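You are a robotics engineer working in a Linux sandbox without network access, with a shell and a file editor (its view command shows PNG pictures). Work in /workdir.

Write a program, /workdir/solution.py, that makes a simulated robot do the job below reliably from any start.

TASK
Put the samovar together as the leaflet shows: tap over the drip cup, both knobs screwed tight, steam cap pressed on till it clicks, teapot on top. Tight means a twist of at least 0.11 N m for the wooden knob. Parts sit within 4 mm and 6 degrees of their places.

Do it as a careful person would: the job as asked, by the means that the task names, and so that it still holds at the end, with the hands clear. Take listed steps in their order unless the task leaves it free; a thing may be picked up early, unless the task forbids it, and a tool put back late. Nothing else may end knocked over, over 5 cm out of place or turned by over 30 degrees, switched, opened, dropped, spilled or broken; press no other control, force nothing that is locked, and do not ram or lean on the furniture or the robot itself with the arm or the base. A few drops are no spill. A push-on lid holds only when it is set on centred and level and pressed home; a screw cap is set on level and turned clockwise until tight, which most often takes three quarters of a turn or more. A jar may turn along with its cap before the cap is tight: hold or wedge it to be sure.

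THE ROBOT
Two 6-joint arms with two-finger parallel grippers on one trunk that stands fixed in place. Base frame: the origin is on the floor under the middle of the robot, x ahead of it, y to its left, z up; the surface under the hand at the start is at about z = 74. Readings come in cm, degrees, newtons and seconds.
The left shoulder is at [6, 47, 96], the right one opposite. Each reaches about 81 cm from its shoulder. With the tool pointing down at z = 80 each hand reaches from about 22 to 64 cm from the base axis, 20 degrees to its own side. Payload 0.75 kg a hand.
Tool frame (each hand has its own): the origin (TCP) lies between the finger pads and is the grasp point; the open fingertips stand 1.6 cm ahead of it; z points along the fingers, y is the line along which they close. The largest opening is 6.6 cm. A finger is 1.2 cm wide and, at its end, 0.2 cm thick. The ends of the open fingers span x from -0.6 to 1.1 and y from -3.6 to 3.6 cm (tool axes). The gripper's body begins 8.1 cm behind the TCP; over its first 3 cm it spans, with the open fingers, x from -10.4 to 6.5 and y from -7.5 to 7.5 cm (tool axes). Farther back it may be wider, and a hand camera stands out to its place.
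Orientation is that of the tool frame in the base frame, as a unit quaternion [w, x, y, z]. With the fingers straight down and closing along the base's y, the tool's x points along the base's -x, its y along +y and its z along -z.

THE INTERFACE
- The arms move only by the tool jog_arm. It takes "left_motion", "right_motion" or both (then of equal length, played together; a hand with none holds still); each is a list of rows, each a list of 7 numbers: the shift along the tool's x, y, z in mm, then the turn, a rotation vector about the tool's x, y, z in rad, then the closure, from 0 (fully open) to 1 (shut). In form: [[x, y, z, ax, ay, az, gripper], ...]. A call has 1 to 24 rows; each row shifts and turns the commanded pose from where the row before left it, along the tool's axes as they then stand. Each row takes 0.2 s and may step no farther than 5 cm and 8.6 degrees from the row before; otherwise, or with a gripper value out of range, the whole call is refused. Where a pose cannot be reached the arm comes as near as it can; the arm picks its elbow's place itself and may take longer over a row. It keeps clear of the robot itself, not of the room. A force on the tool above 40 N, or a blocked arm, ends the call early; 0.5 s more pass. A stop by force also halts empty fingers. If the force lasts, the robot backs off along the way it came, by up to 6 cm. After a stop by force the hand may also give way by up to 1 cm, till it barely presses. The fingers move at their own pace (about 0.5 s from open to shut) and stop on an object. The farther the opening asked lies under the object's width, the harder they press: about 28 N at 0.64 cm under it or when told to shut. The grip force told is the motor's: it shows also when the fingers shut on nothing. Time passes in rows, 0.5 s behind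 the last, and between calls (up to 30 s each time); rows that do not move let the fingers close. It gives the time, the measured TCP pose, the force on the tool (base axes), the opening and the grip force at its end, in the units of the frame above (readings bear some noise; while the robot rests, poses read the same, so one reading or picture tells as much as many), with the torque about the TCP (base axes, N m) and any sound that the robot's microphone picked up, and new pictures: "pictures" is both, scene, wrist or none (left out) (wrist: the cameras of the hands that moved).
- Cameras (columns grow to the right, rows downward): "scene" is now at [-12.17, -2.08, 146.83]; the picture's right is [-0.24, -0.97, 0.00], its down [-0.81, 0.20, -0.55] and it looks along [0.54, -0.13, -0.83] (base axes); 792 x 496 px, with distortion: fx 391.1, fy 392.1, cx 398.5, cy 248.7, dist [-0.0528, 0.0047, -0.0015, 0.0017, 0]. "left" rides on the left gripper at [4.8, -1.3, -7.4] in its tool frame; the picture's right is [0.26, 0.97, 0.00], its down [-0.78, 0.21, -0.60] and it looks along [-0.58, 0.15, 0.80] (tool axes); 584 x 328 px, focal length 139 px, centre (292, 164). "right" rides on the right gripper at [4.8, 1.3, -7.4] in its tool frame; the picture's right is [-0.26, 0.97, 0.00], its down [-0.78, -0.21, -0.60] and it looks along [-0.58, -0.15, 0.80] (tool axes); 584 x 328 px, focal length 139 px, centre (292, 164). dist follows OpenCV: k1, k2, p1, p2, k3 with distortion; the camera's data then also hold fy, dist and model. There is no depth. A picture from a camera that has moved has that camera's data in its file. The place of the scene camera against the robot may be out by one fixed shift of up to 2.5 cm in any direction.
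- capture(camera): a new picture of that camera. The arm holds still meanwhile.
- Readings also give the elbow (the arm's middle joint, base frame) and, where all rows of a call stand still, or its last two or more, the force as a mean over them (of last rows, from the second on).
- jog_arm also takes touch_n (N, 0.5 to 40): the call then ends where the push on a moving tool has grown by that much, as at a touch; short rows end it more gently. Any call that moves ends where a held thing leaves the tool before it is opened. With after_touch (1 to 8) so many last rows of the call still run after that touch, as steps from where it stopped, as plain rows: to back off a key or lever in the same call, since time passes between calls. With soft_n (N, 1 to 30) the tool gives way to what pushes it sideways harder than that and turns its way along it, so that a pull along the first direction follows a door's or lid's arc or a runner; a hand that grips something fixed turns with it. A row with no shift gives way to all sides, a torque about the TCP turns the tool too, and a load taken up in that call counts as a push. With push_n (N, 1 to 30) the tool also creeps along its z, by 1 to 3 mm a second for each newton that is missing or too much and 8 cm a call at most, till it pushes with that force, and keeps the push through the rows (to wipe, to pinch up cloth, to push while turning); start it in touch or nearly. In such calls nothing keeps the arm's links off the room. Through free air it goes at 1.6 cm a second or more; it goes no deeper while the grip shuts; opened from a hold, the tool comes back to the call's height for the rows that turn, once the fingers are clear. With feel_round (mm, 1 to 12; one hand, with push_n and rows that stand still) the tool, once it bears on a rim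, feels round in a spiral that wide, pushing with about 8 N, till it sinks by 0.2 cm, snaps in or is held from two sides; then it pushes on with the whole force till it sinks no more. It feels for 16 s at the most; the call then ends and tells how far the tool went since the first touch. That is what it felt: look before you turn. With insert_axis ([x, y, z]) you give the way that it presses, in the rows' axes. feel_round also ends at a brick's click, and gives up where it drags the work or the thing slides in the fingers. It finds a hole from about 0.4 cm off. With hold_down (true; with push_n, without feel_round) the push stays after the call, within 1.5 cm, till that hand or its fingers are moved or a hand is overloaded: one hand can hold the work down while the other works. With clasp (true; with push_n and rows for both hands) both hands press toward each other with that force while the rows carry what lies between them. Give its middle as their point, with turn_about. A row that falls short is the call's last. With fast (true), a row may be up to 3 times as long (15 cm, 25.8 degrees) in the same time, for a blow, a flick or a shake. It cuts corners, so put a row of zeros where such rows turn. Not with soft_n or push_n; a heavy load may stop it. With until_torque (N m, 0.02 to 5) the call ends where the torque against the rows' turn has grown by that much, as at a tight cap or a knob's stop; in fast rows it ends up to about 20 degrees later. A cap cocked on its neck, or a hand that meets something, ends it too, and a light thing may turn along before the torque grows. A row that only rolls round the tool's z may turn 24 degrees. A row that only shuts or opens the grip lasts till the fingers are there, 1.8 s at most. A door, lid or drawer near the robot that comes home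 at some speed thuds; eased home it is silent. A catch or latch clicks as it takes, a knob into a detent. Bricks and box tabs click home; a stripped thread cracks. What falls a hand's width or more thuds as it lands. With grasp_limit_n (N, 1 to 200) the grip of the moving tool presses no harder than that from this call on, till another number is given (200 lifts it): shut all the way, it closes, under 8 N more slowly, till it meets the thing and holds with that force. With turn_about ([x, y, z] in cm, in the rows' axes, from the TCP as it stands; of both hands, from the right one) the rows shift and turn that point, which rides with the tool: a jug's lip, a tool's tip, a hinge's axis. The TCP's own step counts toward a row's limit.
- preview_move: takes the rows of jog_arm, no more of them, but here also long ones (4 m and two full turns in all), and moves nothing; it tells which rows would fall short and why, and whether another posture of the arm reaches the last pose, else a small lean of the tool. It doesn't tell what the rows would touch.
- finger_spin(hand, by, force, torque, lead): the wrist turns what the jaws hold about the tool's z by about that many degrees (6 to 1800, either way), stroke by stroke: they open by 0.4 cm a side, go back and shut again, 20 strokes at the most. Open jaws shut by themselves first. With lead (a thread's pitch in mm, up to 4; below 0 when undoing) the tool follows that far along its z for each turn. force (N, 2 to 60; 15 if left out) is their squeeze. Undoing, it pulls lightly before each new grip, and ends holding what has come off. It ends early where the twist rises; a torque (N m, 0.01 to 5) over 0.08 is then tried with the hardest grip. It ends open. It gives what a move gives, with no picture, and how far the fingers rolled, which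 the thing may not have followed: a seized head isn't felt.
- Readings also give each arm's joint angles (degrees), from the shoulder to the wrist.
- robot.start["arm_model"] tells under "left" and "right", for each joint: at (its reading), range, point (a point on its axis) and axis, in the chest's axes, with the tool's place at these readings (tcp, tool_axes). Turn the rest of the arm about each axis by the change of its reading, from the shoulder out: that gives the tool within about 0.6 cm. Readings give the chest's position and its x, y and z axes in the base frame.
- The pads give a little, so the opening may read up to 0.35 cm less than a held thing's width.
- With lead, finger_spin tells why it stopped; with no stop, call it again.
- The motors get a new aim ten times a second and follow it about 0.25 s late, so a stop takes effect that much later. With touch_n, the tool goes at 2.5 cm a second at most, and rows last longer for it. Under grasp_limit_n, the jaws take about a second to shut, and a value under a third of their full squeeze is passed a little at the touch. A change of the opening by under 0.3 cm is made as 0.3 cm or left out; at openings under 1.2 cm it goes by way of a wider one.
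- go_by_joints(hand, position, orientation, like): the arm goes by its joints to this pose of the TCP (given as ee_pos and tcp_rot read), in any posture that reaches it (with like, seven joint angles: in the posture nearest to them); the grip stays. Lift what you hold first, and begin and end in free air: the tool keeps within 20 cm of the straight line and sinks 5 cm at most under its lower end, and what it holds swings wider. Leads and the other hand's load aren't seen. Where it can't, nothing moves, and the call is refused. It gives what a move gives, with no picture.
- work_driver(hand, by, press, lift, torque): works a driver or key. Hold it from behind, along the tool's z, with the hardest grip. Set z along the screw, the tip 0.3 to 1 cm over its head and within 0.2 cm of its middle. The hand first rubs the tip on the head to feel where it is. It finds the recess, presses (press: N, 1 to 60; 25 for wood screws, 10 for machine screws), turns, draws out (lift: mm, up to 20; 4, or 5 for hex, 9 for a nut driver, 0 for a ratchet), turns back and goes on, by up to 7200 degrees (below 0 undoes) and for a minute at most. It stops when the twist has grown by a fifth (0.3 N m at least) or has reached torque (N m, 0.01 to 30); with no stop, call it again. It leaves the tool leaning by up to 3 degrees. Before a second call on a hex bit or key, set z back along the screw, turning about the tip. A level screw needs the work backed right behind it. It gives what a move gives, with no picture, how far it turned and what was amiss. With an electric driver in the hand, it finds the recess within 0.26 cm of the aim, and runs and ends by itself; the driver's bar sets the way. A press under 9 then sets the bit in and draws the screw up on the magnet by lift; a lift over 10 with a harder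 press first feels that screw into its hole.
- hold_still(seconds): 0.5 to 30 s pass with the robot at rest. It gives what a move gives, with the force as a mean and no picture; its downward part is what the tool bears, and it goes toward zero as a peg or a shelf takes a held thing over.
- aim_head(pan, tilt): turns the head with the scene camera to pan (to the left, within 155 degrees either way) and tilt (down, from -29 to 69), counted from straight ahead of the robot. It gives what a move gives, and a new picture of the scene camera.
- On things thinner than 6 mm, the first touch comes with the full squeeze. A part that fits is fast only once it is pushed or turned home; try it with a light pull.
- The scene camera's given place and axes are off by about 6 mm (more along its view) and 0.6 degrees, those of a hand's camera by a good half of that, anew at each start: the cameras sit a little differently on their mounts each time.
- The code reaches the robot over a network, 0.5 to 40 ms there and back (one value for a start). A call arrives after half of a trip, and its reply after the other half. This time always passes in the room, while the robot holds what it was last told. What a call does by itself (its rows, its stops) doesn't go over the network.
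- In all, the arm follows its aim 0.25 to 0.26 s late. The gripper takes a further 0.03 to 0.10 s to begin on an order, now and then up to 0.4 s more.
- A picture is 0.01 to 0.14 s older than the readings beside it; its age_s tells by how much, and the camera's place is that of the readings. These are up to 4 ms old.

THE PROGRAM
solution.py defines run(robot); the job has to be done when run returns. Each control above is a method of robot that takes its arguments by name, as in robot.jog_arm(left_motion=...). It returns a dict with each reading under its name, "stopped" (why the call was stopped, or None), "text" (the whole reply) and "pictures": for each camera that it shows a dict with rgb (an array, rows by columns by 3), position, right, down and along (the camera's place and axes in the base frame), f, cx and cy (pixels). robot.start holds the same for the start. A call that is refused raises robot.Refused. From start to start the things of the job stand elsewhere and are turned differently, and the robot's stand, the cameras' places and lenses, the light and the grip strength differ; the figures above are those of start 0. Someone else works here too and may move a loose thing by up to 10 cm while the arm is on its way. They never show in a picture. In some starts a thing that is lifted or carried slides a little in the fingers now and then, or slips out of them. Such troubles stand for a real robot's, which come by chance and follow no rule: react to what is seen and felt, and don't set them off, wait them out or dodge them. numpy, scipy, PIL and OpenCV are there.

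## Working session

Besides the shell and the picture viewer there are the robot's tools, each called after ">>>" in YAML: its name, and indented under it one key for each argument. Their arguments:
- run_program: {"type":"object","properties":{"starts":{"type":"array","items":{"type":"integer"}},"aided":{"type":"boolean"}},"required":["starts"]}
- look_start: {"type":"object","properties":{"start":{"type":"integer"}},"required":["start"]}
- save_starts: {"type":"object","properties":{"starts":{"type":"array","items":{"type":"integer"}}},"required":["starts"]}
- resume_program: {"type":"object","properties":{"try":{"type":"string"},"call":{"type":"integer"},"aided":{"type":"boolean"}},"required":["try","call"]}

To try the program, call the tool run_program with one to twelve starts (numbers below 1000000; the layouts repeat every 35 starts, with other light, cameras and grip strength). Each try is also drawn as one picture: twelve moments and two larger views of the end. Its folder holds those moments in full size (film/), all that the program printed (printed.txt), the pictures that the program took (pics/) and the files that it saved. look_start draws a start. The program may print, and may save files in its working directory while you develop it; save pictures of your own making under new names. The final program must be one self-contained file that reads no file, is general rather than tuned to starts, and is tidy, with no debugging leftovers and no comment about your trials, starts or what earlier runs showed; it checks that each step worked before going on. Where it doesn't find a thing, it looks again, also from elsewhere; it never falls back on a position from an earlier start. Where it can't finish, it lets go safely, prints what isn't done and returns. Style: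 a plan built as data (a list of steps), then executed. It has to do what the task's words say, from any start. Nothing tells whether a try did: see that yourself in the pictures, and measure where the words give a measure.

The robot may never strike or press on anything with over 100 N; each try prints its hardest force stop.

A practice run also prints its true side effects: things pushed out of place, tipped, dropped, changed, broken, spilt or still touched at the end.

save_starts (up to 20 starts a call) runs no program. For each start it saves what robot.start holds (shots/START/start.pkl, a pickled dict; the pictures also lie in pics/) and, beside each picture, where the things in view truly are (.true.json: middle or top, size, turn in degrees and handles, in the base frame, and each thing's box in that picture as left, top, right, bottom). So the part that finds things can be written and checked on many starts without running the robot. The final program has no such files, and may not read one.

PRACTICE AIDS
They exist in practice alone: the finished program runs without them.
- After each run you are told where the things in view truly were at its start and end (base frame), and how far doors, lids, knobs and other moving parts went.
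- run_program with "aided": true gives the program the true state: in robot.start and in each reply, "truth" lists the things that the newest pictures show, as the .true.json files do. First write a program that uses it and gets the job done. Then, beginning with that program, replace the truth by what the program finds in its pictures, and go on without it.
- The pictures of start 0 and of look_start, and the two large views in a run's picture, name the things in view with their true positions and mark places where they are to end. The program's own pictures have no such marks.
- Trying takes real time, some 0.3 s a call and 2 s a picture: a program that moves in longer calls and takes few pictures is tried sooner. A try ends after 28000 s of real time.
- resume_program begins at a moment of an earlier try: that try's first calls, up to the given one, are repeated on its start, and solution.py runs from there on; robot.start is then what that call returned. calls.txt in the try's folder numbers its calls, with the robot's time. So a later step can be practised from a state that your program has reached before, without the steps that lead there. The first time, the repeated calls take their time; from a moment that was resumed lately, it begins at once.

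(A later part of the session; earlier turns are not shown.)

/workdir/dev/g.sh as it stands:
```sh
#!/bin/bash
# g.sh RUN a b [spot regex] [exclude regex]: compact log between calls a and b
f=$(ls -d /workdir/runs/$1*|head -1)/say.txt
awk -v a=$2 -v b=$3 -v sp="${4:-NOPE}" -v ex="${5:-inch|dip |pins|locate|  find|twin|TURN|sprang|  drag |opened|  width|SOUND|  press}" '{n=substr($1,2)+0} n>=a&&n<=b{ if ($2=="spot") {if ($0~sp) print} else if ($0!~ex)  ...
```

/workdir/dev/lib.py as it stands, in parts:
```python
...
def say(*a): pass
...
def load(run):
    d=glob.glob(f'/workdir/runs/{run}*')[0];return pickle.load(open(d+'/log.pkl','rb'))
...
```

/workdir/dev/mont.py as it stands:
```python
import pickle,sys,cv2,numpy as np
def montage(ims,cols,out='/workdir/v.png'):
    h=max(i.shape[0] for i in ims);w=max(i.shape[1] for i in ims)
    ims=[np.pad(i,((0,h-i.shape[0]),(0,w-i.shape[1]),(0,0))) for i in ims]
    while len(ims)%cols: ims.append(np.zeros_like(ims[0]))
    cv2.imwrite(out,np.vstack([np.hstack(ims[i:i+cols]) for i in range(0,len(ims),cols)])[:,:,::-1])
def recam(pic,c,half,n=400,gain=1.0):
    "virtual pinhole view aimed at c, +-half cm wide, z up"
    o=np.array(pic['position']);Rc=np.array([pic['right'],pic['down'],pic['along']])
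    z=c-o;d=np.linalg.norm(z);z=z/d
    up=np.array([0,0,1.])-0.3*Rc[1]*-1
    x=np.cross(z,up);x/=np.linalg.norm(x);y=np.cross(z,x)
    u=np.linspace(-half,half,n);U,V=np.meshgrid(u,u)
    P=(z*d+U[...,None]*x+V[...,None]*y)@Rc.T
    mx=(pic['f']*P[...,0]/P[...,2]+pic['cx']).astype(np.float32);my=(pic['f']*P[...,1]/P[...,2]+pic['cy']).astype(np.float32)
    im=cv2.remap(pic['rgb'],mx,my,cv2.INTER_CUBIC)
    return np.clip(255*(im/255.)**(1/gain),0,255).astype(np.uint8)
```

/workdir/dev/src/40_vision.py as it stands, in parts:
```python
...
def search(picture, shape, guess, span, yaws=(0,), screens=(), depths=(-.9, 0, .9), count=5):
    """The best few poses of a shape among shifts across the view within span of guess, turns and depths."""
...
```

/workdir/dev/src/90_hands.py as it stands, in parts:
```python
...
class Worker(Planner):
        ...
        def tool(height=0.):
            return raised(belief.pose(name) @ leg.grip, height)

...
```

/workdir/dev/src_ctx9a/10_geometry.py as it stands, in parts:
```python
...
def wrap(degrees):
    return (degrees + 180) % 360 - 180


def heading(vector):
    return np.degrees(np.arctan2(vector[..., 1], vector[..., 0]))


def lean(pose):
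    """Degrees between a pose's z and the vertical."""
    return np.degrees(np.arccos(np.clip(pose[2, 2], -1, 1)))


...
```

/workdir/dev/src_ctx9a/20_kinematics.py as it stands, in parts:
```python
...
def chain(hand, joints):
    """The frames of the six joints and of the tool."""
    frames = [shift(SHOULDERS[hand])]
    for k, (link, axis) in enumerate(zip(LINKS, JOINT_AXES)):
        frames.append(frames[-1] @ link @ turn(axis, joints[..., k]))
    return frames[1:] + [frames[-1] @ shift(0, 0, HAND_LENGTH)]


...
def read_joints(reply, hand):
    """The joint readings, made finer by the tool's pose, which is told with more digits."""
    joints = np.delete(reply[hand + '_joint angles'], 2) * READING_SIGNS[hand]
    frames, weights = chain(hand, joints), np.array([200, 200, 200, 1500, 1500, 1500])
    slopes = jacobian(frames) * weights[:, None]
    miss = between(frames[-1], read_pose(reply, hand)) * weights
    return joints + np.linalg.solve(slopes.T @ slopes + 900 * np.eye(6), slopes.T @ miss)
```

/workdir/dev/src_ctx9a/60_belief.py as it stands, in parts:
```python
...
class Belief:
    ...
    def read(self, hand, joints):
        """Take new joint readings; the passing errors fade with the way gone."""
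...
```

```bash
cd /workdir/dev; ./g.sh 031_start151 701 771 "spot (urn|tap|ring)" "inch|pins|locate|  find|twin|TURN|sprang|  drag |  width|SOUND|misfit|yaw doubt" | head -64
```

```text
[701] spot ring lid ok d15 sh0.90 n170/179 sur0.1 [-0.07 -0.08 -0.01] [0.2 -0.1 0.5] tf [0.04 0.07 0.07] yaw -0 tilt 0
[701] spot urn ok d27 sh0.46 n81/81 sur1.5 [0.02 0. 0.17] [-0.2 -0.1 0.] tf [0.1 0.1 -0.11] yaw -10 tilt 0
[701] dragged [-0.04 -0.09 -0.04 0.32 -0.14 0.04] T c [37.6, 0.6, 93.5] tilt 0 yaw -94.0 be [-0.02 -0.04 -0.11]
[701] STEP steam cap t 1057.2
[701] LEG steam cap left cost 3.5 True [51. 6. 74.] -> [32. 1. 93.] yaw 71 lean 0 tilt 30
[711] pick steam cap left miss [-0.05 -0.13 -0.03 -0.01 -0. -0.] [-32.36 62.44 49.88 -31.26 62.75 -89.3] T c [51.5, 6.6, 75.0] tilt 0 yaw 15.0 be [-0.03 -0.1 0.03]
[716] in hand [0.04 -0.02 0.17 0.45 0.38 0.56] T c [51.2, 6.7, 77.7] tilt 1 yaw 16.0 be [-0. 0.01 -0.06]
[722] spot ring lid ok d16 sh0.88 n135/133 sur0.5 [-0.1 -0. 0.06] [-0.2 -0.3 -0.2] tf [0.12 0.03 0.03] yaw 0 tilt 0
[722] spot urn BAD d28 sh0.34 n121/120 sur0.4 [-0.01 0.03 -0.09] [0.1 0. -0.1] tf [0.14 0.07 0.14] yaw -10 tilt 0
[722] spot tap key BAD d24 sh0.23 n40/38 sur0.1 [0.03 0.05 -0.01] [0.1 -0. -0.2] tf [0.36 2.18 0.1] yaw -1 tilt 0
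[724] spot ring lid ok d15 sh0.86 n124/122 sur0.2 [-0.03 -0.01 0.01] [-0. -0.2 -0.1] tf [0.06 0. 0.08] yaw 0 tilt 0
[724] spot urn BAD d27 sh0.34 n102/100 sur0.7 [0.03 0.03 -0.07] [0.4 0. -0.1] tf [0.1 0.06 0.13] yaw -10 tilt 0
[724] spot tap key BAD d23 sh0.22 n33/34 sur0.4 [0.02 -0.09 -0.01] [-0. 0.1 0.1] tf [0.35 2.32 0.1] yaw -1 tilt 0
[726] settled [0.04 -0.06 1.55 -1.08 -0.47 0.04] T c [31.8, 1.0, 95.4] tilt 2 yaw 86.0 be [0.01 -0.03 -0.12]
[727] dip 0.2 0.09 F 0.26
[728] dip 0.4 0.28 F 0.69
[729] dip 0.6 0.66 F -0.02
[730] dip 0.8 0.86 F 0.24
[731] dip 1.0 0.91 F 1.54
[732] dip 1.2 1.05 F 1.11
[733] dip 1.4 1.37 F 1.27
[733] poke [0. 0.] [-0.05 0.05 0.15 0.49 0.16 -0.09] T c [31.7, 1.0, 94.0] tilt 0 yaw 86.0 be [0.03 0.08 -0.11]
[733] sunk 0.70
[734] press 2.9 94.788456306015
[735] press 3.81 94.79735911191445
[736] press 6.67 94.80741183718541
[737] press 7.15 94.80733310159431
[738] press 9.94 94.77713091869687
[739] press 11.75 94.76463845289987
[740] press 13.42 94.75615331236361
[741] press 13.74 94.69935608119864
[742] press 14.83 94.69935608119864
[743] press 15.08 94.52997380427125
[744] press 15.22 94.39853333813736
[744] down [-0. 0. 0. 0.97 -0.28 -164.15]
[746] opened [-0.91 0.55 -0.07 0.47 -1.01 162.91]
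[748] spot ring lid ok d17 sh0.88 n169/167 sur0.1 [0.05 0.03 0.03] [0. 0.1 0.2] tf [-0.03 -0.02 0.06] yaw -1 tilt 0
[748] spot urn BAD d29 sh0.43 n131/121 sur2.8 [0.04 0.03 -0.1] [-0.1 0.3 4.8] tf [-0.03 0.06 0.15] yaw -15 tilt 0
[748] spot tap key BAD d25 sh0.28 n66/58 sur0.2 [-0.03 0.19 0.01] [-0. -0.1 -1.] tf [0.4 1.98 0.06] yaw 1 tilt 0
[748] placed steam cap [-0. -0. -0. 0.84 -0.27 -164.15] T c [31.8, 0.9, 93.9] tilt 0 yaw 79.0 be [0.02 0. -0.16]
[753] spot urn ok d84 sh0.52 n154/149 sur0.8 [-0.01 -0.01 -0.02] [0.3 -0.1 -2.4] tf [0.02 0.11 0.08] yaw -8 tilt 0
[753] spot ring lid ok d74 sh0.69 n216/218 sur0.4 [-0.01 -0.09 -0.01] [0.1 0. -0.] tf [-0. 0.08 0.09] yaw -0 tilt 0
[753] spot tap key BAD d74 sh0.04 n68/68 sur0.1 [-0.01 -0.04 -0.] [0.1 -0. 0.1] tf [0.33 1.73 0.09] yaw 2 tilt 0
[753] SLIDE urn left cost 1.1 True [37.67 0.58 79.34] yaw -96 -> [37.67 0.58 79.34] yaw -92 tilt 15
[757] spot ring lid ok d18 sh0.90 n185/177 sur0.3 [-0. 0.03 0.09] [-0.1 -0. -0.3] tf [-0.01 0.02 0.01] yaw 0 tilt 0
[757] spot urn ok d30 sh0.52 n84/83 sur0.8 [0.02 0.03 0.11] [-0. -0.1 0.] tf [-0.01 0.07 -0.05] yaw -8 tilt 0
[759] spot ring lid ok d15 sh0.86 n152/150 sur0.1 [-0.03 0.01 -0.] [-0.1 0.2 0.1] tf [0.02 0.03 0.1] yaw -0 tilt 0
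[759] spot urn ok d27 sh0.47 n79/79 sur0.2 [0.02 -0.01 -0.02] [0. 0.2 0.] tf [-0.01 0.11 0.08] yaw -8 tilt 0
[761] pick urn left miss [0.09 0.03 0.01 -0. -0. 0.01] [-54.85 32.19 60.71 -2.33 72.49 16.88] T c [34.0, 1.6, 88.3] tilt 0 yaw -104.0 be [-0. -0.1 -0.06]
[769] opened [-0.16 0.18 -0.1 0.57 0.35 -0.42]
[771] spot ring lid ok d17 sh0.87 n185/177 sur0.4 [0.08 0.11 0.04] [-0.1 -0.1 -2.3] tf [0.01 0.03 0.07] yaw -0 tilt 0
[771] spot urn ok d29 sh0.52 n81/81 sur0.8 [0.01 -0. 0.12] [-0.1 -0.2 0.] tf [0.09 0.06 -0.05] yaw -8 tilt 0
[771] dragged [0.04 0.07 0.01 -0.14 0.05 -1.67] T c [34.1, 1.5, 88.3] tilt 0 yaw -102.0 be [-0.1 -0.06 -0.06]
[771] STEP crown t 1172.5
[771] LEG crown right cost 0.7 True [52. -42. 74.] -> [38. 1. 95.] yaw -31 lean 0 tilt 10
```

```bash
cd /workdir/dev; ./g.sh 031_start151 650 701 "spot (ring)" "inch|pins|locate|  find|twin|TURN|sprang|SOUND|misfit|yaw doubt" | head -64; cat zoom.py views.py | head -40
```

```text
[654] spot ring lid ok d16 sh0.90 n184/187 sur0.5 [-0.13 -0.07 0.04] [-0.3 -0.1 0.1] tf [0. 0.05 0.] yaw 0 tilt 0
[656] spot ring lid ok d14 sh0.85 n157/154 sur0.3 [-0.01 0. 0.06] [-0.2 -0.1 0.2] tf [-0.05 -0.04 -0.01] yaw 0 tilt 0
[658] pick ring lid left miss [-0.04 0.03 0.11 -0. -0. 0.] [-55.1 37.17 56.45 -1.68 76.77 19.45] T c [37.5, 0.6, 93.5] tilt 0 yaw -99.0 be [0.07 0.04 -0.05]
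[660] width 6.01
[662] drag [0.12 0.15 0.03 -0.02 -0.1 -0.] 5.83 [2.1, -2.1, 0.8]
[663] drag [0.11 0.15 0.03 0.02 -0.13 -0.01] 5.83 [-1.6, 2.5, 1.0]
[664] drag [0.11 0.15 0.03 0.02 -0.13 0.04] 5.83 [-0.5, 1.2, 0.5]
[666] opened [0.05 -0.1 -0.15 -0.13 -0.04 0.04]
[668] spot ring lid ok d15 sh0.79 n164/176 sur7.9 [0.22 -0.19 0.04] [0.1 0.2 12.4] tf [-0.08 0.03 0.01] yaw 1 tilt 0
[668] dragged [0.17 -0.11 -0.03 -0.14 0.26 12.33] T c [37.8, 0.5, 93.5] tilt 0 yaw -81.0 be [0.02 0.02 -0.07]
[668] SLIDE ring lid left cost 0.9 True [37.78 0.53 91.73] yaw -82 -> [37.78 0.53 91.73] yaw -94 tilt 10
[671] spot ring lid ok d16 sh0.92 n169/171 sur0.6 [0.01 -0.03 0.07] [0.1 -0.2 0.5] tf [0.01 -0. -0.] yaw 0 tilt 0
[673] spot ring lid ok d14 sh0.86 n146/145 sur0.4 [0.04 -0.04 0.07] [0.1 0.1 -0.1] tf [-0. 0.01 0.02] yaw 1 tilt 0
[675] pick ring lid left miss [0.02 -0.03 -0.02 0. 0. 0.] [-55.99 37.5 55.59 1.48 77.08 0.17] T c [37.8, 0.5, 93.5] tilt 0 yaw -81.0 be [-0.03 0.03 -0.11]
[677] width 6.01
[679] drag [-0.17 0.08 -0.09 0.38 0.04 -0.25] 5.8 [-1.2, 1.3, -0.2]
[680] drag [-0.14 0.04 -0.09 0.29 -0.04 -0.25] 5.8 [0.3, -0.3, 0.5]
[681] drag [-0.15 0.04 -0.09 0.31 -0.03 -0.25] 5.8 [-1.1, 2.5, 1.1]
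[683] opened [0.04 0.07 -0.02 0.07 -0.14 -0.13]
[685] spot ring lid ok d15 sh0.75 n182/181 sur10.6 [-0.06 0.08 0.01] [-0.1 0.1 15.2] tf [0.01 0.02 0.05] yaw 0 tilt 0
[685] dragged [-0.16 0.11 -0. -0.22 -0.19 14.66] T c [37.6, 0.7, 93.5] tilt 0 yaw -79.0 be [0.02 -0.06 -0.07]
[685] SLIDE ring lid left cost 0.9 True [37.63 0.63 91.74] yaw -79 -> [37.63 0.63 91.74] yaw -94 tilt 10
[688] spot ring lid ok d16 sh0.89 n185/186 sur0.3 [-0.01 0.02 0.03] [0.2 -0.1 0.3] tf [-0.02 0.04 0.03] yaw 0 tilt 0
[690] spot ring lid ok d14 sh0.82 n157/157 sur0.2 [0.01 0.03 0.01] [0. 0. 0.3] tf [-0.04 0.03 0.08] yaw 0 tilt 0
[691] pick ring lid left miss [0.08 -0.06 0.01 -0. -0. -0.] [-56.22 36.76 56.97 1.98 76.58 -2.81] T c [37.6, 0.7, 93.5] tilt 0 yaw -79.0 be [0.04 -0.04 -0.11]
[693] width 6.01
[695] drag [-0.07 -0.1 -0.04 0. -0.13 0.44] 6.01 [0.0, -0.5, -0.3]
[696] drag [-0.07 -0.09 -0.04 0.01 -0.15 -0.17] 6.01 [0.4, 0.3, 0.4]
[697] drag [-0.06 -0.1 -0.05 -0.03 -0.23 -0.24] 6.01 [2.9, -3.1, 3.1]
[699] opened [-0.02 0.03 -0.15 0. 0.16 0.2]
[701] spot ring lid ok d15 sh0.90 n170/179 sur0.1 [-0.07 -0.08 -0.01] [0.2 -0.1 0.5] tf [0.04 0.07 0.07] yaw -0 tilt 0
[701] dragged [-0.04 -0.09 -0.04 0.32 -0.14 0.04] T c [37.6, 0.6, 93.5] tilt 0 yaw -94.0 be [-0.02 -0.04 -0.11]
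[701] STEP steam cap t 1057.2
[701] LEG steam cap left cost 3.5 True [51. 6. 74.] -> [32. 1. 93.] yaw 71 lean 0 tilt 30
# zoom.py RUN call:cx:cy:half ... raw crops of wrist pictures
exec(open('lib.py').read())
ims=[];cache={}
for a in sys.argv[1:]:
    run,i,*b=a.split(':')
    if run not in cache: cache={run:load(run)[0]}
    r=cache[run][int(i)-1][2];h=list(r['pictures'])[0];cx,cy,s=map(int,b) if b else (292,170,40)
    im=r['pictures'][h]['rgb'][max(cy-s,0):cy+s,max(cx-s,0):cx+s];im=np.clip(255*(im/255.)**.8,0,255).astype(np.uint8)
    im=cv2.resize(im,(300,300),interpolation=cv2.INTER_CUBIC);cv2.putText(im,a,(2,12),0,.45,(255,255,255));ims.append(im)
montage(ims,4)
# views.py RUN call[:name] ... : raw picture (call) or overlay (call:name)
exec(open('lib.py').read())
L,V=load(sys.argv[1]);ims=[]
for a in sys.argv[2:]:
    i,_,n=a.partition(':');i=int(i)
    vs=[v for v in V if v[0]==i and (not n or v[1].startswith(n) or v[1].endswith(n))]
    r=L[i-1][2];h=vs[0][2].split()[0] if vs else list(r['pictures'])[0]
    if not n:
        im=r['pictures'][h]['rgb'];im=np.clip(255*(im/255.)**.75,0,255).astype(np.uint8);ims+=[cv2.resize(im[:300,0:300],(300,300)),im[:300,284:584]] if h!='scene' else [im[100:400,100:400],im[100:400,400:700]];continue
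    _,name,camera,cp,pose,others,good,share=vs[-1];p=Picture(r['pictures'][h],cp)
    if h!='scene':
        M=mounts(V,0);mask(p,cp@inv(M[h]),r[h+'_width'])
    im=overlay(p,PARTS[name].shape,pose,300,[(PARTS[n].shape,g) for n,g in others]);cv2.putText(im,f'{i} {name} {share:.2f}',(2,12),0,.45,(255,255,255));ims.append(im)
montage(ims,4)
```

```bash
cd /workdir/dev; cat > az.py <<'E'
exec(open('lib.py').read())
import re
rows={}
for d in sorted(glob.glob('/workdir/runs/0[23]*')):
    try: T=open(d+'/say.txt').read().split('\n')
    except: continue
    for i,l in enumerate(T):
        m=re.match(r'\[(\d+)\]\s+pick (.*) (left|right) miss \[[^]]*\] \[([^]]*)\] TRUE.* yaw (\S+) ',l)
        if not m or m[2] not in sys.argv[1:]: continue
        q=np.array(m[4].split(),float);tool=chain(m[3],q)[-1]
        az=(heading(tool[:3,1])-90-float(m[5]))%180
        ws=[];dy=None
        for k in T[i+1:i+60]:
            if 'width' in k and not ws: ws.append(float(k.split()[-1]))
            mm=re.search(r'  drag \[[^]]*\] (\S+)',k)
            if mm: ws.append(float(mm[1]))
            mm=re.search(r'(in hand|dragged) \[([^]]*)\]',k)
            if mm: dy=float(mm[2].split()[-1]);kind=mm[1];break
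        if dy is not None: rows.setdefault(m[2],[]).append((az%90,ws[0],ws[-1],dy,kind[0],d[-3:],180-lean(tool)))
for n,r in rows.items():
    print(n)
    print(' | '.join(f'{a:.0f} {w:.2f}{"" if w==w2 else f">{w2:.2f}"} {dy:.0f}{k}' for a,w,w2,dy,k,d,t in sorted(r)))
E
python3 az.py urn "ring lid" teapot foot
```

```text
urn
0 4.99 2i | 4 4.99 0i | 11 4.80 -0i | 12 4.80 0i | 13 4.81>4.83 -7d | 13 4.81 -0i | 14 4.83 -0i | 15 4.80 -0i | 15 4.83 -1d | 15 4.83 -0i | 16 4.82 0d | 19 4.82 3d | 19 4.82 -0i | 27 4.99 -0i | 28 5.00 -0d | 28 4.97 -0i | 28 4.99 -0i | 28 4.99 -0i | 29 4.97 4d | 30 4.98 -0i | 30 4.98 -0i | 30 4.97 -0i | 30 4.98 -0i | 33 4.93>4.87 -2d | 39 4.84 -0i | 41 4.85 1i | 41 4.80 0i | 47 4.81 -0i | 47 4.81 -0i | 51 4.91 0i | 63 4.97 2i | 63 4.98 0i | 64 4.98 0d | 64 4.99 -0i | 72 4.82 0i | 72 4.81 1d | 73 4.81 0i | 74 4.80 -0d | 74 4.82 0d | 74 4.82 -0i | 75 4.81 -0i | 76 4.83 0i | 77 4.82 -1i | 82 4.93 0i | 85 4.97 -0i | 89 4.98>4.97 3d
foot
0 0.78>0.70 7d | 0 0.74 -2d | 0 0.80>0.53 13d | 15 1.29>0.56 -0d | 15 1.29 1d | 16 1.30 -1d | 16 1.30>0.66 4d | 25 0.72 -5d | 26 0.71 -1d | 27 1.43>0.57 13d | 27 1.42>1.40 4d | 27 1.46>1.33 11d | 30 1.37>0.53 -16d | 30 1.40>0.53 -16d | 30 1.36>0.54 15d | 42 0.54>0.56 1d | 42 0.54>0.56 1d | 44 1.28 -0d | 62 0.73>0.78 11d | 72 1.29 0d | 72 1.28 0d | 73 0.55 1d | 73 1.30 -2d | 74 1.27 -1d | 75 1.29>1.27 1d | 77 1.29 -0d | 79 1.29>0.60 -3d | 89 1.38>0.55 -14d | 90 1.50>1.29 13d | 90 0.74>0.72 5d
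ring lid
14 5.81 0i | 16 5.81 0i | 18 5.80 0i | 25 6.01>5.80 15d | 25 6.01>5.83 12d | 25 6.01 0d | 27 6.03 0d | 29 6.00 0i | 29 6.02 -0i | 29 5.98 -0i | 29 6.00 -0i | 29 6.00 0i | 31 6.01 0i | 32 5.99 0i | 33 5.99 -0d | 34 6.01 0d | 43 5.81 0d | 43 5.77 1d | 44 5.80 0d | 44 5.81 -0d | 44 5.80 -0d | 44 5.80 -0d | 45 5.82 -0d | 45 5.80 0d | 46 5.81 0d | 46 5.81 -0d | 48 5.81 -0i | 49 5.81 0d | 59 6.00 0i | 61 6.01 -0i | 63 5.99 0i | 63 5.99 0i | 77 5.80 -0i | 77 5.80 -0i | 77 5.81 -0i | 79 5.80 0i | 89 5.99 0i | 89 6.02 0i | 89 6.01 -0i | 90 6.00 -0i
teapot
2 5.64 -0i | 28 5.64 -1d | 30 5.64 -0i | 43 5.47 -0i | 59 5.64 -0d | 59 5.64 -0d | 59 5.64 -0d | 60 5.64 0d | 60 5.64 1d | 60 5.64 0i | 60 5.64 -0d | 61 5.64 -0i | 63 5.64 -1i | 73 5.47 -1i | 74 5.46 -0d | 88 5.66 -1i
```

```bash
cd /workdir/dev; cat > us.py <<'E'
exec(open('lib.py').read())
import re
for d in sorted(glob.glob('/workdir/runs/0[23]*')):
    try: T=open(d+'/say.txt').read().split('\n')
    except: continue
    for i,l in enumerate(T):
        m=re.match(r'\[(\d+)\] LEG urn (\S+) cost \S+ (\S+) \[([^]]*)\] -> \[([^]]*)\] yaw (\S+).* tilt (\S+)',l)
        if not m: continue
        w=None;tl=[];y0=None;q=None
        for k in T[i+1:i+90]:
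            if 'LEG' in k or 'TROUBLE' in k: break
            if 'pick urn' in k: y0=float(re.search(r'yaw (\S+)',k)[1])
            if '  width' in k and w is None: w=float(k.split()[-1])
            if w and 'spot urn' in k and 'tilt' in k:
                c=k.split()[0]
                if not tl or tl[-1][0]!=c: tl.append((c,k.split()[-1]))
        if w: print(d[-3:],m[1],m[2][0],m[4],'->',m[5],'dyaw',round(float(wrap(float(m[6])-y0))),'tilt',m[7],'w',w,'tilts',[t for _,t in tl[:3]])
E
python3 us.py | sed 's/\.//g; s/  */ /g'
```

```text
Traceback (most recent call last):
  File "/workdir/dev/us.py", line 12, in <module>
    if 'pick urn' in k: y0=float(re.search(r'yaw (\S+)',k)[1])
                                 ~~~~~~~~~~~~~~~~~~~~~~~~~^^^
TypeError: 'NoneType' object is not subscriptable
```

```bash
cd /workdir/dev; sed -i "s/if 'pick urn' in k: y0=/if 'pick urn' in k and 'yaw' in k: y0=/; s/y0=None;/y0=0;/" us.py; python3 us.py | sed "s/\. / /g; s/  */ /g; s/'//g"
```

```text
rt2 173 l 50.91 23.56 74 -> 39.87 0.38 79.37 dyaw -89 tilt 30 w 5.0 tilts [0, 1, 1]
t70 13 l 61.19 22.48 74.01 -> 54.74 40.72 74 dyaw -71 tilt 40 w 4.81 tilts [1, 17, 17]
t70 13 l 61 23 74 -> 56 43 74 dyaw -54 tilt 40 w 4.97 tilts [0, 0, 0]
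t70 258 l 56 43 74 -> 38 0 79 dyaw -111 tilt 30 w 4.99 tilts []
t70 280 l 56 43 74 -> 38 0 79 dyaw -111 tilt 30 w 4.97 tilts [0, 0, 0]
t72 251 l 51 24 74 -> 38 0 79 dyaw -76 tilt 30 w 4.99 tilts [0, 1, 1]
t74 309 l 54 35 74 -> 31 6 79 dyaw 125 tilt 0 w 4.83 tilts [0, 1, 2]
t75 346 l 56 28 74 -> 55 45 74 dyaw 108 tilt 20 w 4.82 tilts [0, 0, 1]
t75 375 l 55 44 74 -> 38 -2 79 dyaw 17 tilt 40 w 4.98 tilts [0, 6, 1]
101 321 l 51 37 74 -> 30 7 79 dyaw -113 tilt 0 w 4.8 tilts [0, 0, 0]
102 290 l 56 25 74 -> 35 4 79 dyaw -176 tilt 20 w 4.8 tilts [0, 0, 1]
104 237 l 65 41 74 -> 37 3 79 dyaw 12 tilt 40 w 4.82 tilts [0, 6, 6]
104 724 r 37 3 80 -> 37 3 79 dyaw 1 tilt 40 w 5.85 tilts []
105 13 l 61 23 74 -> 56 43 74 dyaw -54 tilt 40 w 4.97 tilts []
108 299 l 66 29 74 -> 37 1 79 dyaw 36 tilt 54 w 4.98 tilts []
109 292 l 54 35 74 -> 30 6 79 dyaw 125 tilt 0 w 4.8 tilts [1, 1, 1]
110 294 l 56 27 74 -> 55 45 74 dyaw 110 tilt 20 w 4.99 tilts [0, 4, 1]
110 322 l 55 45 74 -> 38 -0 79 dyaw 26 tilt 30 w 4.99 tilts [0, 7, 0]
111 272 l 56 31 74 -> 36 4 79 dyaw 133 tilt 10 w 4.98 tilts []
111 296 l 56 31 74 -> 36 3 79 dyaw 133 tilt 10 w 4.98 tilts [0, 5, 0]
113 329 l 64 39 74 -> 38 10 79 dyaw -104 tilt 40 w 4.81 tilts [0, 1, 1]
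117 13 l 60 26 74 -> 54 44 74 dyaw 64 tilt 30 w 4.83 tilts [0, 0, 0]
117 293 l 54 43 74 -> 36 2 79 dyaw 31 tilt 20 w 4.83 tilts [0, 1, 1]
142 228 l 51 24 74 -> 38 0 79 dyaw -72 tilt 40 w 4.97 tilts [0, 0, 0]
147 217 l 51 23 74 -> 36 2 79 dyaw 95 tilt 30 w 4.82 tilts [1, 11, 10]
149 13 l 56 35 74 -> 51 39 74 dyaw -46 tilt 20 w 4.98 tilts [0, 1, 1]
149 315 l 51 38 74 -> 37 2 79 dyaw -151 tilt 30 w 4.82 tilts [0, 4, 1]
150 239 l 57 35 74 -> 37 2 79 dyaw -20 tilt 30 w 4.81 tilts []
150 263 l 58 36 74 -> 37 2 79 dyaw -20 tilt 30 w 4.81 tilts [0, 0, 0]
151 46 l 52 28 74 -> 47 34 74 dyaw 103 tilt 10 w 4.8 tilts [0, 0, 1]
151 259 l 47 34 74 -> 38 1 79 dyaw 51 tilt 40 w 4.84 tilts [0, 4, 1]
153 321 l 56 32 74 -> 51 31 74 dyaw 57 tilt 20 w 4.93 tilts [0, 0, 1]
153 347 l 51 31 74 -> 39 3 79 dyaw 36 tilt 30 w 4.91 tilts [1, 13, 14]
153 695 l 55 33 74 -> 39 3 79 dyaw -99 tilt 30 w 4.85 tilts [1, 2, 1]
155 13 l 49 16 74 -> 51 36 74 dyaw -42 tilt 30 w 4.99 tilts [0, 10, 0]
155 229 l 52 36 74 -> 30 2 79 dyaw -134 tilt 20 w 4.99 tilts [0, 1, 0]
156 270 l 58 32 74 -> 37 4 79 dyaw 22 tilt 30 w 4.81 tilts [1, 0, 0]
173 349 l 64 41 74 -> 39 12 79 dyaw -122 tilt 39 w 4.97 tilts [0, 6, 5]
```

```bash
cd /workdir/dev; cat src/65_room.py; cat > us2.py <<'E'
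exec(open('lib.py').read())
import re
for d in sorted(glob.glob('/workdir/runs/0[23]*')):
    try: T=open(d+'/say.txt').read().split('\n')
    except: continue
    L=None
    for i,l in enumerate(T):
        m=re.match(r'\[(\d+)\] LEG urn (\S+) cost \S+ (\S+) \[([^]]*)\] -> \[([^]]*)\] yaw (\S+).* tilt (\S+)',l)
        if not m: continue
        w=None;tl=[]
        for k in T[i+1:i+90]:
            if 'LEG' in k or 'TROUBLE' in k: break
            if '  width' in k and w is None: w=float(k.split()[-1])
            if w and 'spot urn' in k and 'tilt' in k:
                c=int(k.split()[0][1:-1])
                if not tl or tl[-1][0]!=c: tl.append((c,k.split()[-1]))
        if len(tl)>2:
            if L is None:
                try: L=pickle.load(open(d+'/log.pkl','rb'))[0]
                except: break
            a,b=tl[0][0],tl[1][0]
            try: Q=np.array([read_joints(L[c-1][2],m[2]) for c in range(a,b+1)])
            except Exception as e: continue
            P=np.vstack([np.linspace(p,q,12) for p,q in zip(Q,Q[1:])]);F=chain(m[2],P)[-1]
            up=F[0][:3,:3].T@Z;U=F[:,:3,:3]@up
            g=np.einsum('nij,i->nj',F[:,:3,:3],Z);sw=np.degrees(np.arctan2(g[:,0],-g[:,2]));sw-=sw[0]
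            print(d[-3:],a,'w',w,'tilt',m[7],[t for _,t in tl[:3]],'path lean max %.0f'%np.degrees(np.arccos(U[:,2].min())),'swing %.0f %.0f'%(sw.min(),sw.max()),'dt %.0f'%(L[b-1][2]['time']-L[a-1][2]['time']))
E
python3 us2.py | sed "s/'//g"
```

```text
# ---------------------------------------------------------------- room

PLATFORM_FRONT, PLATFORM_TOP = 18., 83.3


def shape_gaps(shape, points):
    """Distances from points in a shape's own frame to its solid."""
    x, y, radius, bottom, top, bore = shape.solid.T
    reach = np.hypot(points[..., :1] - x, points[..., 1:2] - y)
    out = np.maximum(reach - radius, bore - reach)
    up = np.maximum(points[..., 2:] - top, bottom - points[..., 2:])
    return np.where((out > 0) & (up > 0), np.hypot(out, up), np.maximum(out, up)).min(-1)


def shape_balls(shape):
    """Balls on the rims and walls of a shape's drums."""
    return np.array([(x + (radius - .2) * np.cos(angle), y + (radius - .2) * np.sin(angle), z, .2)
                     for x, y, radius, bottom, top, _ in shape.solid
                     for angle in np.linspace(0, 2 * np.pi, int(3 + 2.5 * radius), endpoint=False)
                     for z in np.linspace(bottom + .2, top - .2, int(1.7 + (top - bottom) / 3))])


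def clearance(points, radii, things, fixtures=True, enough=4.):
    """The least gap from each set of balls to things (shape, pose) and to the table and the robot's platform."""
    gaps = np.full(points.shape[:-1], 99.)
    if fixtures:
        ahead, above = points[..., 0] - PLATFORM_FRONT, points[..., 2] - PLATFORM_TOP
        gaps = np.minimum(points[..., 2] - TABLE, np.maximum(ahead, above))
    for shape, pose in things:
        middle = pose[:3, 3] + pose[:3, 2] * shape.height / 2
        near = norm(points - middle, axis=-1) < np.hypot(shape.radius, shape.height / 2) + radii + enough
        if near.any():
            gaps[near] = np.minimum(gaps[near], shape_gaps(shape, apply(inv(pose), points[near])))
    return np.minimum((gaps - radii).min(-1), enough)


def find_path(hand, start, goal, balls, things):
    """Joint corners from start to goal that keep the arm, and the balls on its tool, clear of things."""
    def room(joints):
        return clearance(*arm_balls(hand, joints, balls), things)

    def lifted(joints):
        tool = chain(hand, joints)[-1]
        inward = unit((SHOULDERS[hand] - tool[:3, 3]) * [1, 1, 0])
        tools = [shift(inward * back + Z * up) @ tool for up in (0, 4, 8, 13, 19, 26) for back in (0, 4, 10, 18)]
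        return [corner for corner in solve(hand, np.array(tools[1:])) if leeway(corner) > -3]

    def shortfall(a, b):
        key = a.tobytes() + b.tobytes()
        if key not in known:
            joints = np.linspace(a, b, int(abs((b - a) * JOINT_SWEEP).sum() / 1.5) + 2)
            tools = chain(hand, joints)[-1][:, :3, 3]
            needed = np.min([gap + .3 * norm(tools - end, axis=1) for gap, end in ends] + [[2.5] * len(tools)], 0)
            known[key] = max((needed - room(joints)).max(), 0)
        return known[key]

    known = {}
    ends = [(min(room(joints), 2.5) - .3, chain(hand, joints)[-1][:3, 3]) for joints in (start, goal)]
    paths = [[start] + first + second + [goal] for first in [[]] + [[corner] for corner in lifted(start)]
             for second in [[]] + [[corner] for corner in lifted(goal)]]
    paths.sort(key=lambda path: norm(np.diff(path, axis=0) * JOINT_SWEEP, axis=1).sum() + 3 * len(path))
    best, least = None, .7
    for path in paths:
        legs = [(path[0], path[1]), (path[-2], path[-1])] + list(zip(path[1:-2], path[2:-1]))
        if all(shortfall(*leg) < least for leg in legs):
            best, least = path, max(shortfall(*leg) for leg in legs)
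            if least == 0:
                break
    return best
rt2 188 w 5.0 tilt 30 [0, 1, 1] path lean max 5 swing -0 5 dt 8
t70 26 w 4.81 tilt 40 [1, 17, 17] path lean max 57 swing -57 0 dt 21
t70 28 w 4.97 tilt 40 [0, 0, 0] path lean max 15 swing 0 15 dt 7
t70 295 w 4.97 tilt 30 [0, 0, 0] path lean max 9 swing 0 9 dt 9
t72 269 w 4.99 tilt 30 [0, 1, 1] path lean max 4 swing -0 4 dt 8
t74 333 w 4.83 tilt 0 [0, 1, 2] path lean max 1 swing -1 0 dt 15
t75 359 w 4.82 tilt 20 [0, 0, 1] path lean max 7 swing -2 7 dt 9
t75 392 w 4.98 tilt 40 [0, 6, 1] path lean max 14 swing 0 14 dt 10
101 339 w 4.8 tilt 0 [0, 0, 0] path lean max 5 swing -3 0 dt 9
102 307 w 4.8 tilt 20 [0, 0, 1] path lean max 16 swing 0 16 dt 12
104 258 w 4.82 tilt 40 [0, 6, 6] path lean max 12 swing -0 12 dt 9
109 310 w 4.8 tilt 0 [1, 1, 1] path lean max 1 swing -1 0 dt 15
110 308 w 4.99 tilt 20 [0, 4, 1] path lean max 7 swing -2 7 dt 9
110 338 w 4.99 tilt 30 [0, 7, 0] path lean max 11 swing -0 11 dt 9
111 315 w 4.98 tilt 10 [0, 5, 0] path lean max 10 swing -10 1 dt 15
113 344 w 4.81 tilt 40 [0, 1, 1] path lean max 12 swing 0 12 dt 9
117 28 w 4.83 tilt 30 [0, 0, 0] path lean max 6 swing 0 6 dt 6
117 309 w 4.83 tilt 20 [0, 1, 1] path lean max 7 swing 0 7 dt 7
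142 244 w 4.97 tilt 40 [0, 0, 0] path lean max 6 swing -0 6 dt 8
147 238 w 4.82 tilt 30 [1, 11, 10] path lean max 20 swing -1 20 dt 10
149 25 w 4.98 tilt 20 [0, 1, 1] path lean max 2 swing -1 2 dt 6
149 334 w 4.82 tilt 30 [0, 4, 1] path lean max 18 swing 0 18 dt 11
150 278 w 4.81 tilt 30 [0, 0, 0] path lean max 1 swing 0 1 dt 7
151 58 w 4.8 tilt 10 [0, 0, 1] path lean max 3 swing -1 3 dt 9
151 275 w 4.84 tilt 40 [0, 4, 1] path lean max 19 swing -1 19 dt 8
153 333 w 4.93 tilt 20 [0, 0, 1] path lean max 4 swing -1 4 dt 7
153 361 w 4.91 tilt 30 [1, 13, 14] path lean max 9 swing -3 9 dt 6
153 710 w 4.85 tilt 30 [1, 2, 1] path lean max 6 swing 0 6 dt 7
155 26 w 4.99 tilt 30 [0, 10, 0] path lean max 8 swing 0 8 dt 6
155 248 w 4.99 tilt 20 [0, 1, 0] path lean max 7 swing -0 7 dt 10
156 291 w 4.81 tilt 30 [1, 0, 0] path lean max 7 swing 0 7 dt 6
173 367 w 4.97 tilt 39 [0, 6, 5] path lean max 16 swing -3 16 dt 12
```

```bash
cd /workdir/dev; W=150 ./g.sh 031_start155 268 2000 NOPE "inch|dip |pins|locate|  find|twin|TURN|sprang|  drag |opened|SOUND|  press|settled|poke|sunk|hooked|in hand|  down|pick|yaw doubt" | head -60
```

```text
[281] width 0.49
[311] placed tap key [0.28 0.08 0.02 -7.13 -5.41 -7.93] T c [41.5, 3.1, 86.7] tilt 0 yaw -86.0 be [0.56 0.02 0.]
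[314] misfit tap key [0.01 -0.17 0.44 8.34 5.33 171.16] T c [41.5, 3.1, 86.7] tilt 0 yaw -86.0 be [0.49 -0.08 0.41]
[314] LEG tap key left cost 3.6 True [42. 3. 84.] -> [42. 3. 84.] yaw -85 lean 0 tilt 20
[323] width 0.49
[355] UNCONFIRMED tap key
[358] TROUBLE the tap key is not where it was left
[358] STEP tap key t 577.6
[382] TROUBLE no way leads the tap key to its seat
[382] STEP tap key t 647.9
[382] TROUBLE no way leads the tap key to its seat
[382] STEP tap key t 647.9
[382] TROUBLE no way leads the tap key to its seat
[382] STEP tap key t 647.9
[382] TROUBLE no way leads the tap key to its seat
[382] STEP tap key t 647.9
[382] TROUBLE no way leads the tap key to its seat
```

```bash
cd /workdir/dev; W=170 ./g.sh 031_start155 268 358 "spot (tap|urn)" "inch|locate|  find|twin|TURN|sprang|  drag |SOUND|  press|yaw doubt|dip " | head -70
```

```text
[271] spot tap key ok d20 sh0.60 n75/75 sur0.4 [-0.08 -0.07 0.04] [-0. 0.3 1.] tf [-0.11 -0.14 -0.11] yaw -3 tilt 0
[273] spot tap key ok d17 sh0.51 n75/75 sur0.7 [-0.03 -0.05 0.08] [-0.1 0.2 -0.6] tf [-0.13 -0.11 -0.15] yaw -2 tilt 0
[279] pick tap key left miss [-0.03 0.07 -0.05 0. 0.01 -0.] [-23.41 20.21 119.96 6.09 48.34 18.4] T c [36.0, 35.9, 77.1] tilt 0 yaw 127.0 be [0.16 0.14 0.08]
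[281] width 0.49
[284] spot tap key ok d14 sh0.54 n30/32 sur1.1 [0.05 -0.18 0.01] [-2. -0.8 0.1] tf [-0.17 -0.01 -0.06] yaw -0 tilt 1
[284] in hand [-0.06 -0.05 0.03 0.57 -1.17 -0.12] T c [35.8, 35.9, 80.2] tilt 1 yaw 129.0 be [0.16 0.06 0.07]
[288] spot urn BAD d27 sh0.44 n84/102 sur1.0 [0.03 0.22 0.06] [0.2 0.1 0.6] tf [-0.46 -0.34 0.01] yaw -1 tilt 0
[288] spot tap key BAD d14 sh0.25 n30/31 sur0.4 [0.03 0.13 -0.01] [0.9 -0.1 0.1] tf [-0.37 -0.33 -0.02] yaw -1 tilt 2
[288] spot tap key BAD d14 sh0.34 n29/31 sur1.7 [-0.02 0.13 0.24] [5. 0.4 0.1] tf [-0.32 -0.34 -0.28] yaw -1 tilt 2
[288] UNSEEN in hand tap key
[290] spot urn ok d26 sh0.49 n59/74 sur2.6 [-0.24 0.2 -0.03] [0.4 0.1 0.6] tf [-0.17 -0.32 0.09] yaw -1 tilt 0
[290] spot tap key BAD d14 sh0.24 n28/31 sur0.8 [0.02 0.18 -0.01] [1.4 0.3 0.5] tf [-0.31 -0.37 -0.16] yaw -1 tilt 2
[290] spot tap key BAD d15 sh0.33 n26/31 sur0.9 [0.02 0.31 -0.4] [0.7 0.2 0.4] tf [-0.31 -0.5 0.23] yaw -1 tilt 2
[290] UNSEEN in hand tap key
[298] settled [0.02 -0.11 2.8 -0.22 -0.18 -0.03] T c [41.5, 2.7, 89.3] tilt 2 yaw -86.0 be [0.3 0.22 0.17]
[303] poke [0. 0.] [-0.04 0.25 1.49 0.76 0.72 0.16] T c [41.5, 3.0, 88.0] tilt 1 yaw -86.0 be [0.24 0.28 0.16]
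[303] sunk 0.86
[307] down [-0.04 0.27 0.2 0.52 0.57 -0.18]
[309] opened [-0.02 0.11 0.05 -1.22 0.6 -0.14]
[311] spot urn BAD d27 sh0.40 n68/70 sur0.1 [0.05 -0.05 0.05] [-0.2 0. 0.] tf [-0.31 -0.19 -0.] yaw 1 tilt 0
[311] spot tap key BAD d19 sh0.40 n54/57 sur1.7 [-0.21 0.19 0.02] [-0.3 -0.2 -1.9] tf [-0.05 -0.19 -0.01] yaw 1 tilt 0
[311] spot tap key ok d19 sh0.65 n48/57 sur1.6 [0.33 -0.03 -0.01] [-8. -5.9 -8.3] tf [-0.59 0.02 0.02] yaw 8 tilt 0
[311] placed tap key [0.28 0.08 0.02 -7.13 -5.41 -7.93] T c [41.5, 3.1, 86.7] tilt 0 yaw -86.0 be [0.56 0.02 0.]
[314] spot urn ok d78 sh0.86 n271/270 sur1.9 [0.16 -0.1 -0.06] [-0. 0.3 0.1] tf [-0.4 -0.15 0.1] yaw 1 tilt 0
[314] pins True -0.05502864518444999
[314] spot tap key ok d82 sh0.88 n30/29 sur3.3 [-0.07 -0.18 0.41] [2.4 1.4 1.] tf [-0.48 0.16 -0.4] yaw 6 tilt 0
[314] misfit tap key [0.01 -0.17 0.44 8.34 5.33 171.16] T c [41.5, 3.1, 86.7] tilt 0 yaw -86.0 be [0.49 -0.08 0.41]
[314] LEG tap key left cost 3.6 True [42. 3. 84.] -> [42. 3. 84.] yaw -85 lean 0 tilt 20
[318] spot urn ok d28 sh0.53 n72/72 sur0.1 [0.07 -0.03 0.03] [-0.2 0. 0.1] tf [-0.37 -0.18 0.02] yaw 1 tilt 0
[318] spot tap key BAD d21 sh0.28 n66/66 sur1.7 [-0.07 -0.08 -0.06] [1.4 -0.3 0.8] tf [-0.42 0.16 -0.35] yaw 6 tilt 0
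[318] spot tap key BAD d19 sh0.48 n71/66 sur1.8 [-0.36 -0.2 1.03] [3.8 2. -8.1] tf [-0.13 0.28 -1.44] yaw 15 tilt 0
[320] spot urn ok d26 sh0.51 n53/53 sur0.1 [0.03 0.02 -0.] [-0.1 0.1 0.] tf [-0.33 -0.23 0.05] yaw 1 tilt 0
[320] spot tap key BAD d18 sh0.31 n66/66 sur1.8 [-0.06 -0.08 -0.08] [1.3 -0.1 1.1] tf [-0.43 0.16 -0.33] yaw 6 tilt 0
[320] spot tap key BAD d17 sh0.54 n69/66 sur2.7 [0.36 0.44 0.69] [8. -1.6 13.] tf [-0.85 -0.35 -1.1] yaw -6 tilt 0
[321] pick tap key left miss [0.02 0.04 -0.14 0. 0. 0.] [-45.02 32.12 79.49 -20.98 49.72 -124.69] T c [41.5, 3.1, 86.7] tilt 0 yaw -86.0 be [0.49 -0.08 0.41]
[323] width 0.49
[326] spot urn BAD d26 sh0.42 n68/70 sur0.0 [0.01 0.02 -0.01] [-0. -0. -0.] tf [-0.4 -0.19 0.06] yaw 2 tilt 0
[326] in hand [-0.06 -0.05 0.12 0.59 -0.12 0.08] T c [41.2, 3.3, 90.1] tilt 3 yaw -93.0 be [0.45 0.05 0.26]
[328] spot urn BAD d27 sh0.42 n71/75 sur0.0 [-0. 0.01 0.01] [-0.1 0. 0.] tf [-0.38 -0.18 0.03] yaw 2 tilt 0
[330] spot urn BAD d26 sh0.38 n66/66 sur0.1 [-0.02 0.02 -0.] [-0.1 -0.1 -0.] tf [-0.37 -0.19 0.05] yaw 2 tilt 0
[339] settled [0.09 -0.1 2.74 -0.38 -0.76 0.14] T c [41.6, 2.7, 89.1] tilt 4 yaw -86.0 be [0.31 0.21 0.31]
[345] poke [0. 0.] [0.28 0.11 1.84 0.14 -0.36 0.29] T c [41.8, 2.8, 88.2] tilt 5 yaw -86.0 be [0.3 0.32 0.3]
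[345] sunk 0.51
[351] down [0.85 0.33 0.28 0.02 -0.23 0.67]
[353] opened [0.14 -0. 0.26 -0.21 0.36 0.11]
[355] spot urn BAD d28 sh0.43 n75/75 sur0.3 [-0.05 -0.05 0.06] [0.1 -0.1 -0.] tf [-0.37 -0.28 -0.02] yaw 9 tilt 0
[355] spot tap key BAD d20 sh0.15 n62/60 sur3.2 [-0.14 -0.38 0.05] [1.4 -0.7 -1.3] tf [-4.57 -1.55 -6.62] yaw 123 tilt 104
[355] spot tap key BAD d21 sh0.42 n55/60 sur1.2 [0.21 -0.2 -1.07] [3.4 1.1 1.9] tf [-4.93 -1.72 -5.51] yaw 120 tilt 104
[355] UNCONFIRMED tap key
[358] spot urn ok d78 sh0.82 n269/270 sur1.7 [0.03 -0.12 -0.06] [0.2 0.1 0.1] tf [-0.46 -0.22 0.1] yaw 9 tilt 0
[358] pins True -0.08975540973505627
[358] spot tap key BAD d82 sh0.00 n30/30 sur0.0 [0. 0. 0.] [0. 0. 0.] tf [-4.71 -1.91 -6.56] yaw 122 tilt 104
[358] spot tap key BAD d82 sh0.00 n30/30 sur0.0 [0. 0. 0.] [0. 0. 0.] tf [-4.71 -1.91 -6.56] yaw 122 tilt 104
[358] TROUBLE the tap key is not where it was left
[358] STEP tap key t 577.6
```

```bash
cd /workdir/dev; cat > cf.py <<'E'
import glob,re,sys
out={}
for d in sorted(glob.glob('/workdir/runs/02[3-9]*')+glob.glob('/workdir/runs/03*')):
    try: T=open(d+'/say.txt').read().split('\n')
    except: continue
    fin=None
    for i,l in enumerate(T):
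        m=re.match(r'\[(\d+)\] LEG (.*) (left|right) cost \S+ (\S+)',l)
        if m: name,fin=m[2],m[4]=='True'
        if '  opened' in l and fin:
            for k in T[i+1:i+30]:
                m=re.match(r'\[(\d+)\]\s+spot (.{11}) (ok |BAD) d(\d+) sh([\d.]+) n(\d+)/(\d+).*true-fit \[([^]]*)\] yaw (\S+) tilt (\S+)',k)
                if m and m[2].strip()==name:
                    e=[float(x) for x in m[8].split()];bad=max(map(abs,e))>.7 or float(m[10])>4
                    out.setdefault(name,[]).append((float(m[5]),bad,d[-3:]));break
            fin=None
for n,r in out.items(): print(n,' '.join(f'{s:.2f}'[1:]+(f'!{d}' if b else '') for s,b,d in sorted(r)))
E
python3 cf.py
```

```text
teapot lid .45 .46 .46!117 .60 .60 .61 .68 .73 .73 .73 .79
urn .08!147 .15!173 .53 .56 .57 .58 .61 .61 .63 .63 .65 .65 .65!101 .66 .68 .69 .69 .71 .72 .73 .74 .75
tap key .15!155 .21!111 .32!t70 .40 .45 .45 .47 .47 .48 .48 .49 .49 .51 .52 .53 .54 .54 .55 .56 .67!101 .69
ring lid .81 .81 .82 .83 .84 .84 .84 .86 .87 .87 .88 .88 .89 .90 .90 .90 .90!101
first knob .14 .39 .43 .44 .44 .45 .46 .47 .47!101 .49 .56 .58 .59 .60
second knob .31 .38 .40 .42 .43 .45 .47 .48 .49 .53!101 .60 .60
steam cap .07 .23 .23 .27 .30 .33 .34!101 .34!101 .36 .41 .55!101 .57 .70 .70 .74 .77 .78 .78 .97 .98 .98 .98 .98 .98 .99
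crown .49 .55 .61 .71 .71 .77 .77 .80
teapot .53 .60 .62 .66 .67 .67 .68 .70
ash pan .19!159 .68 .71 .72
```

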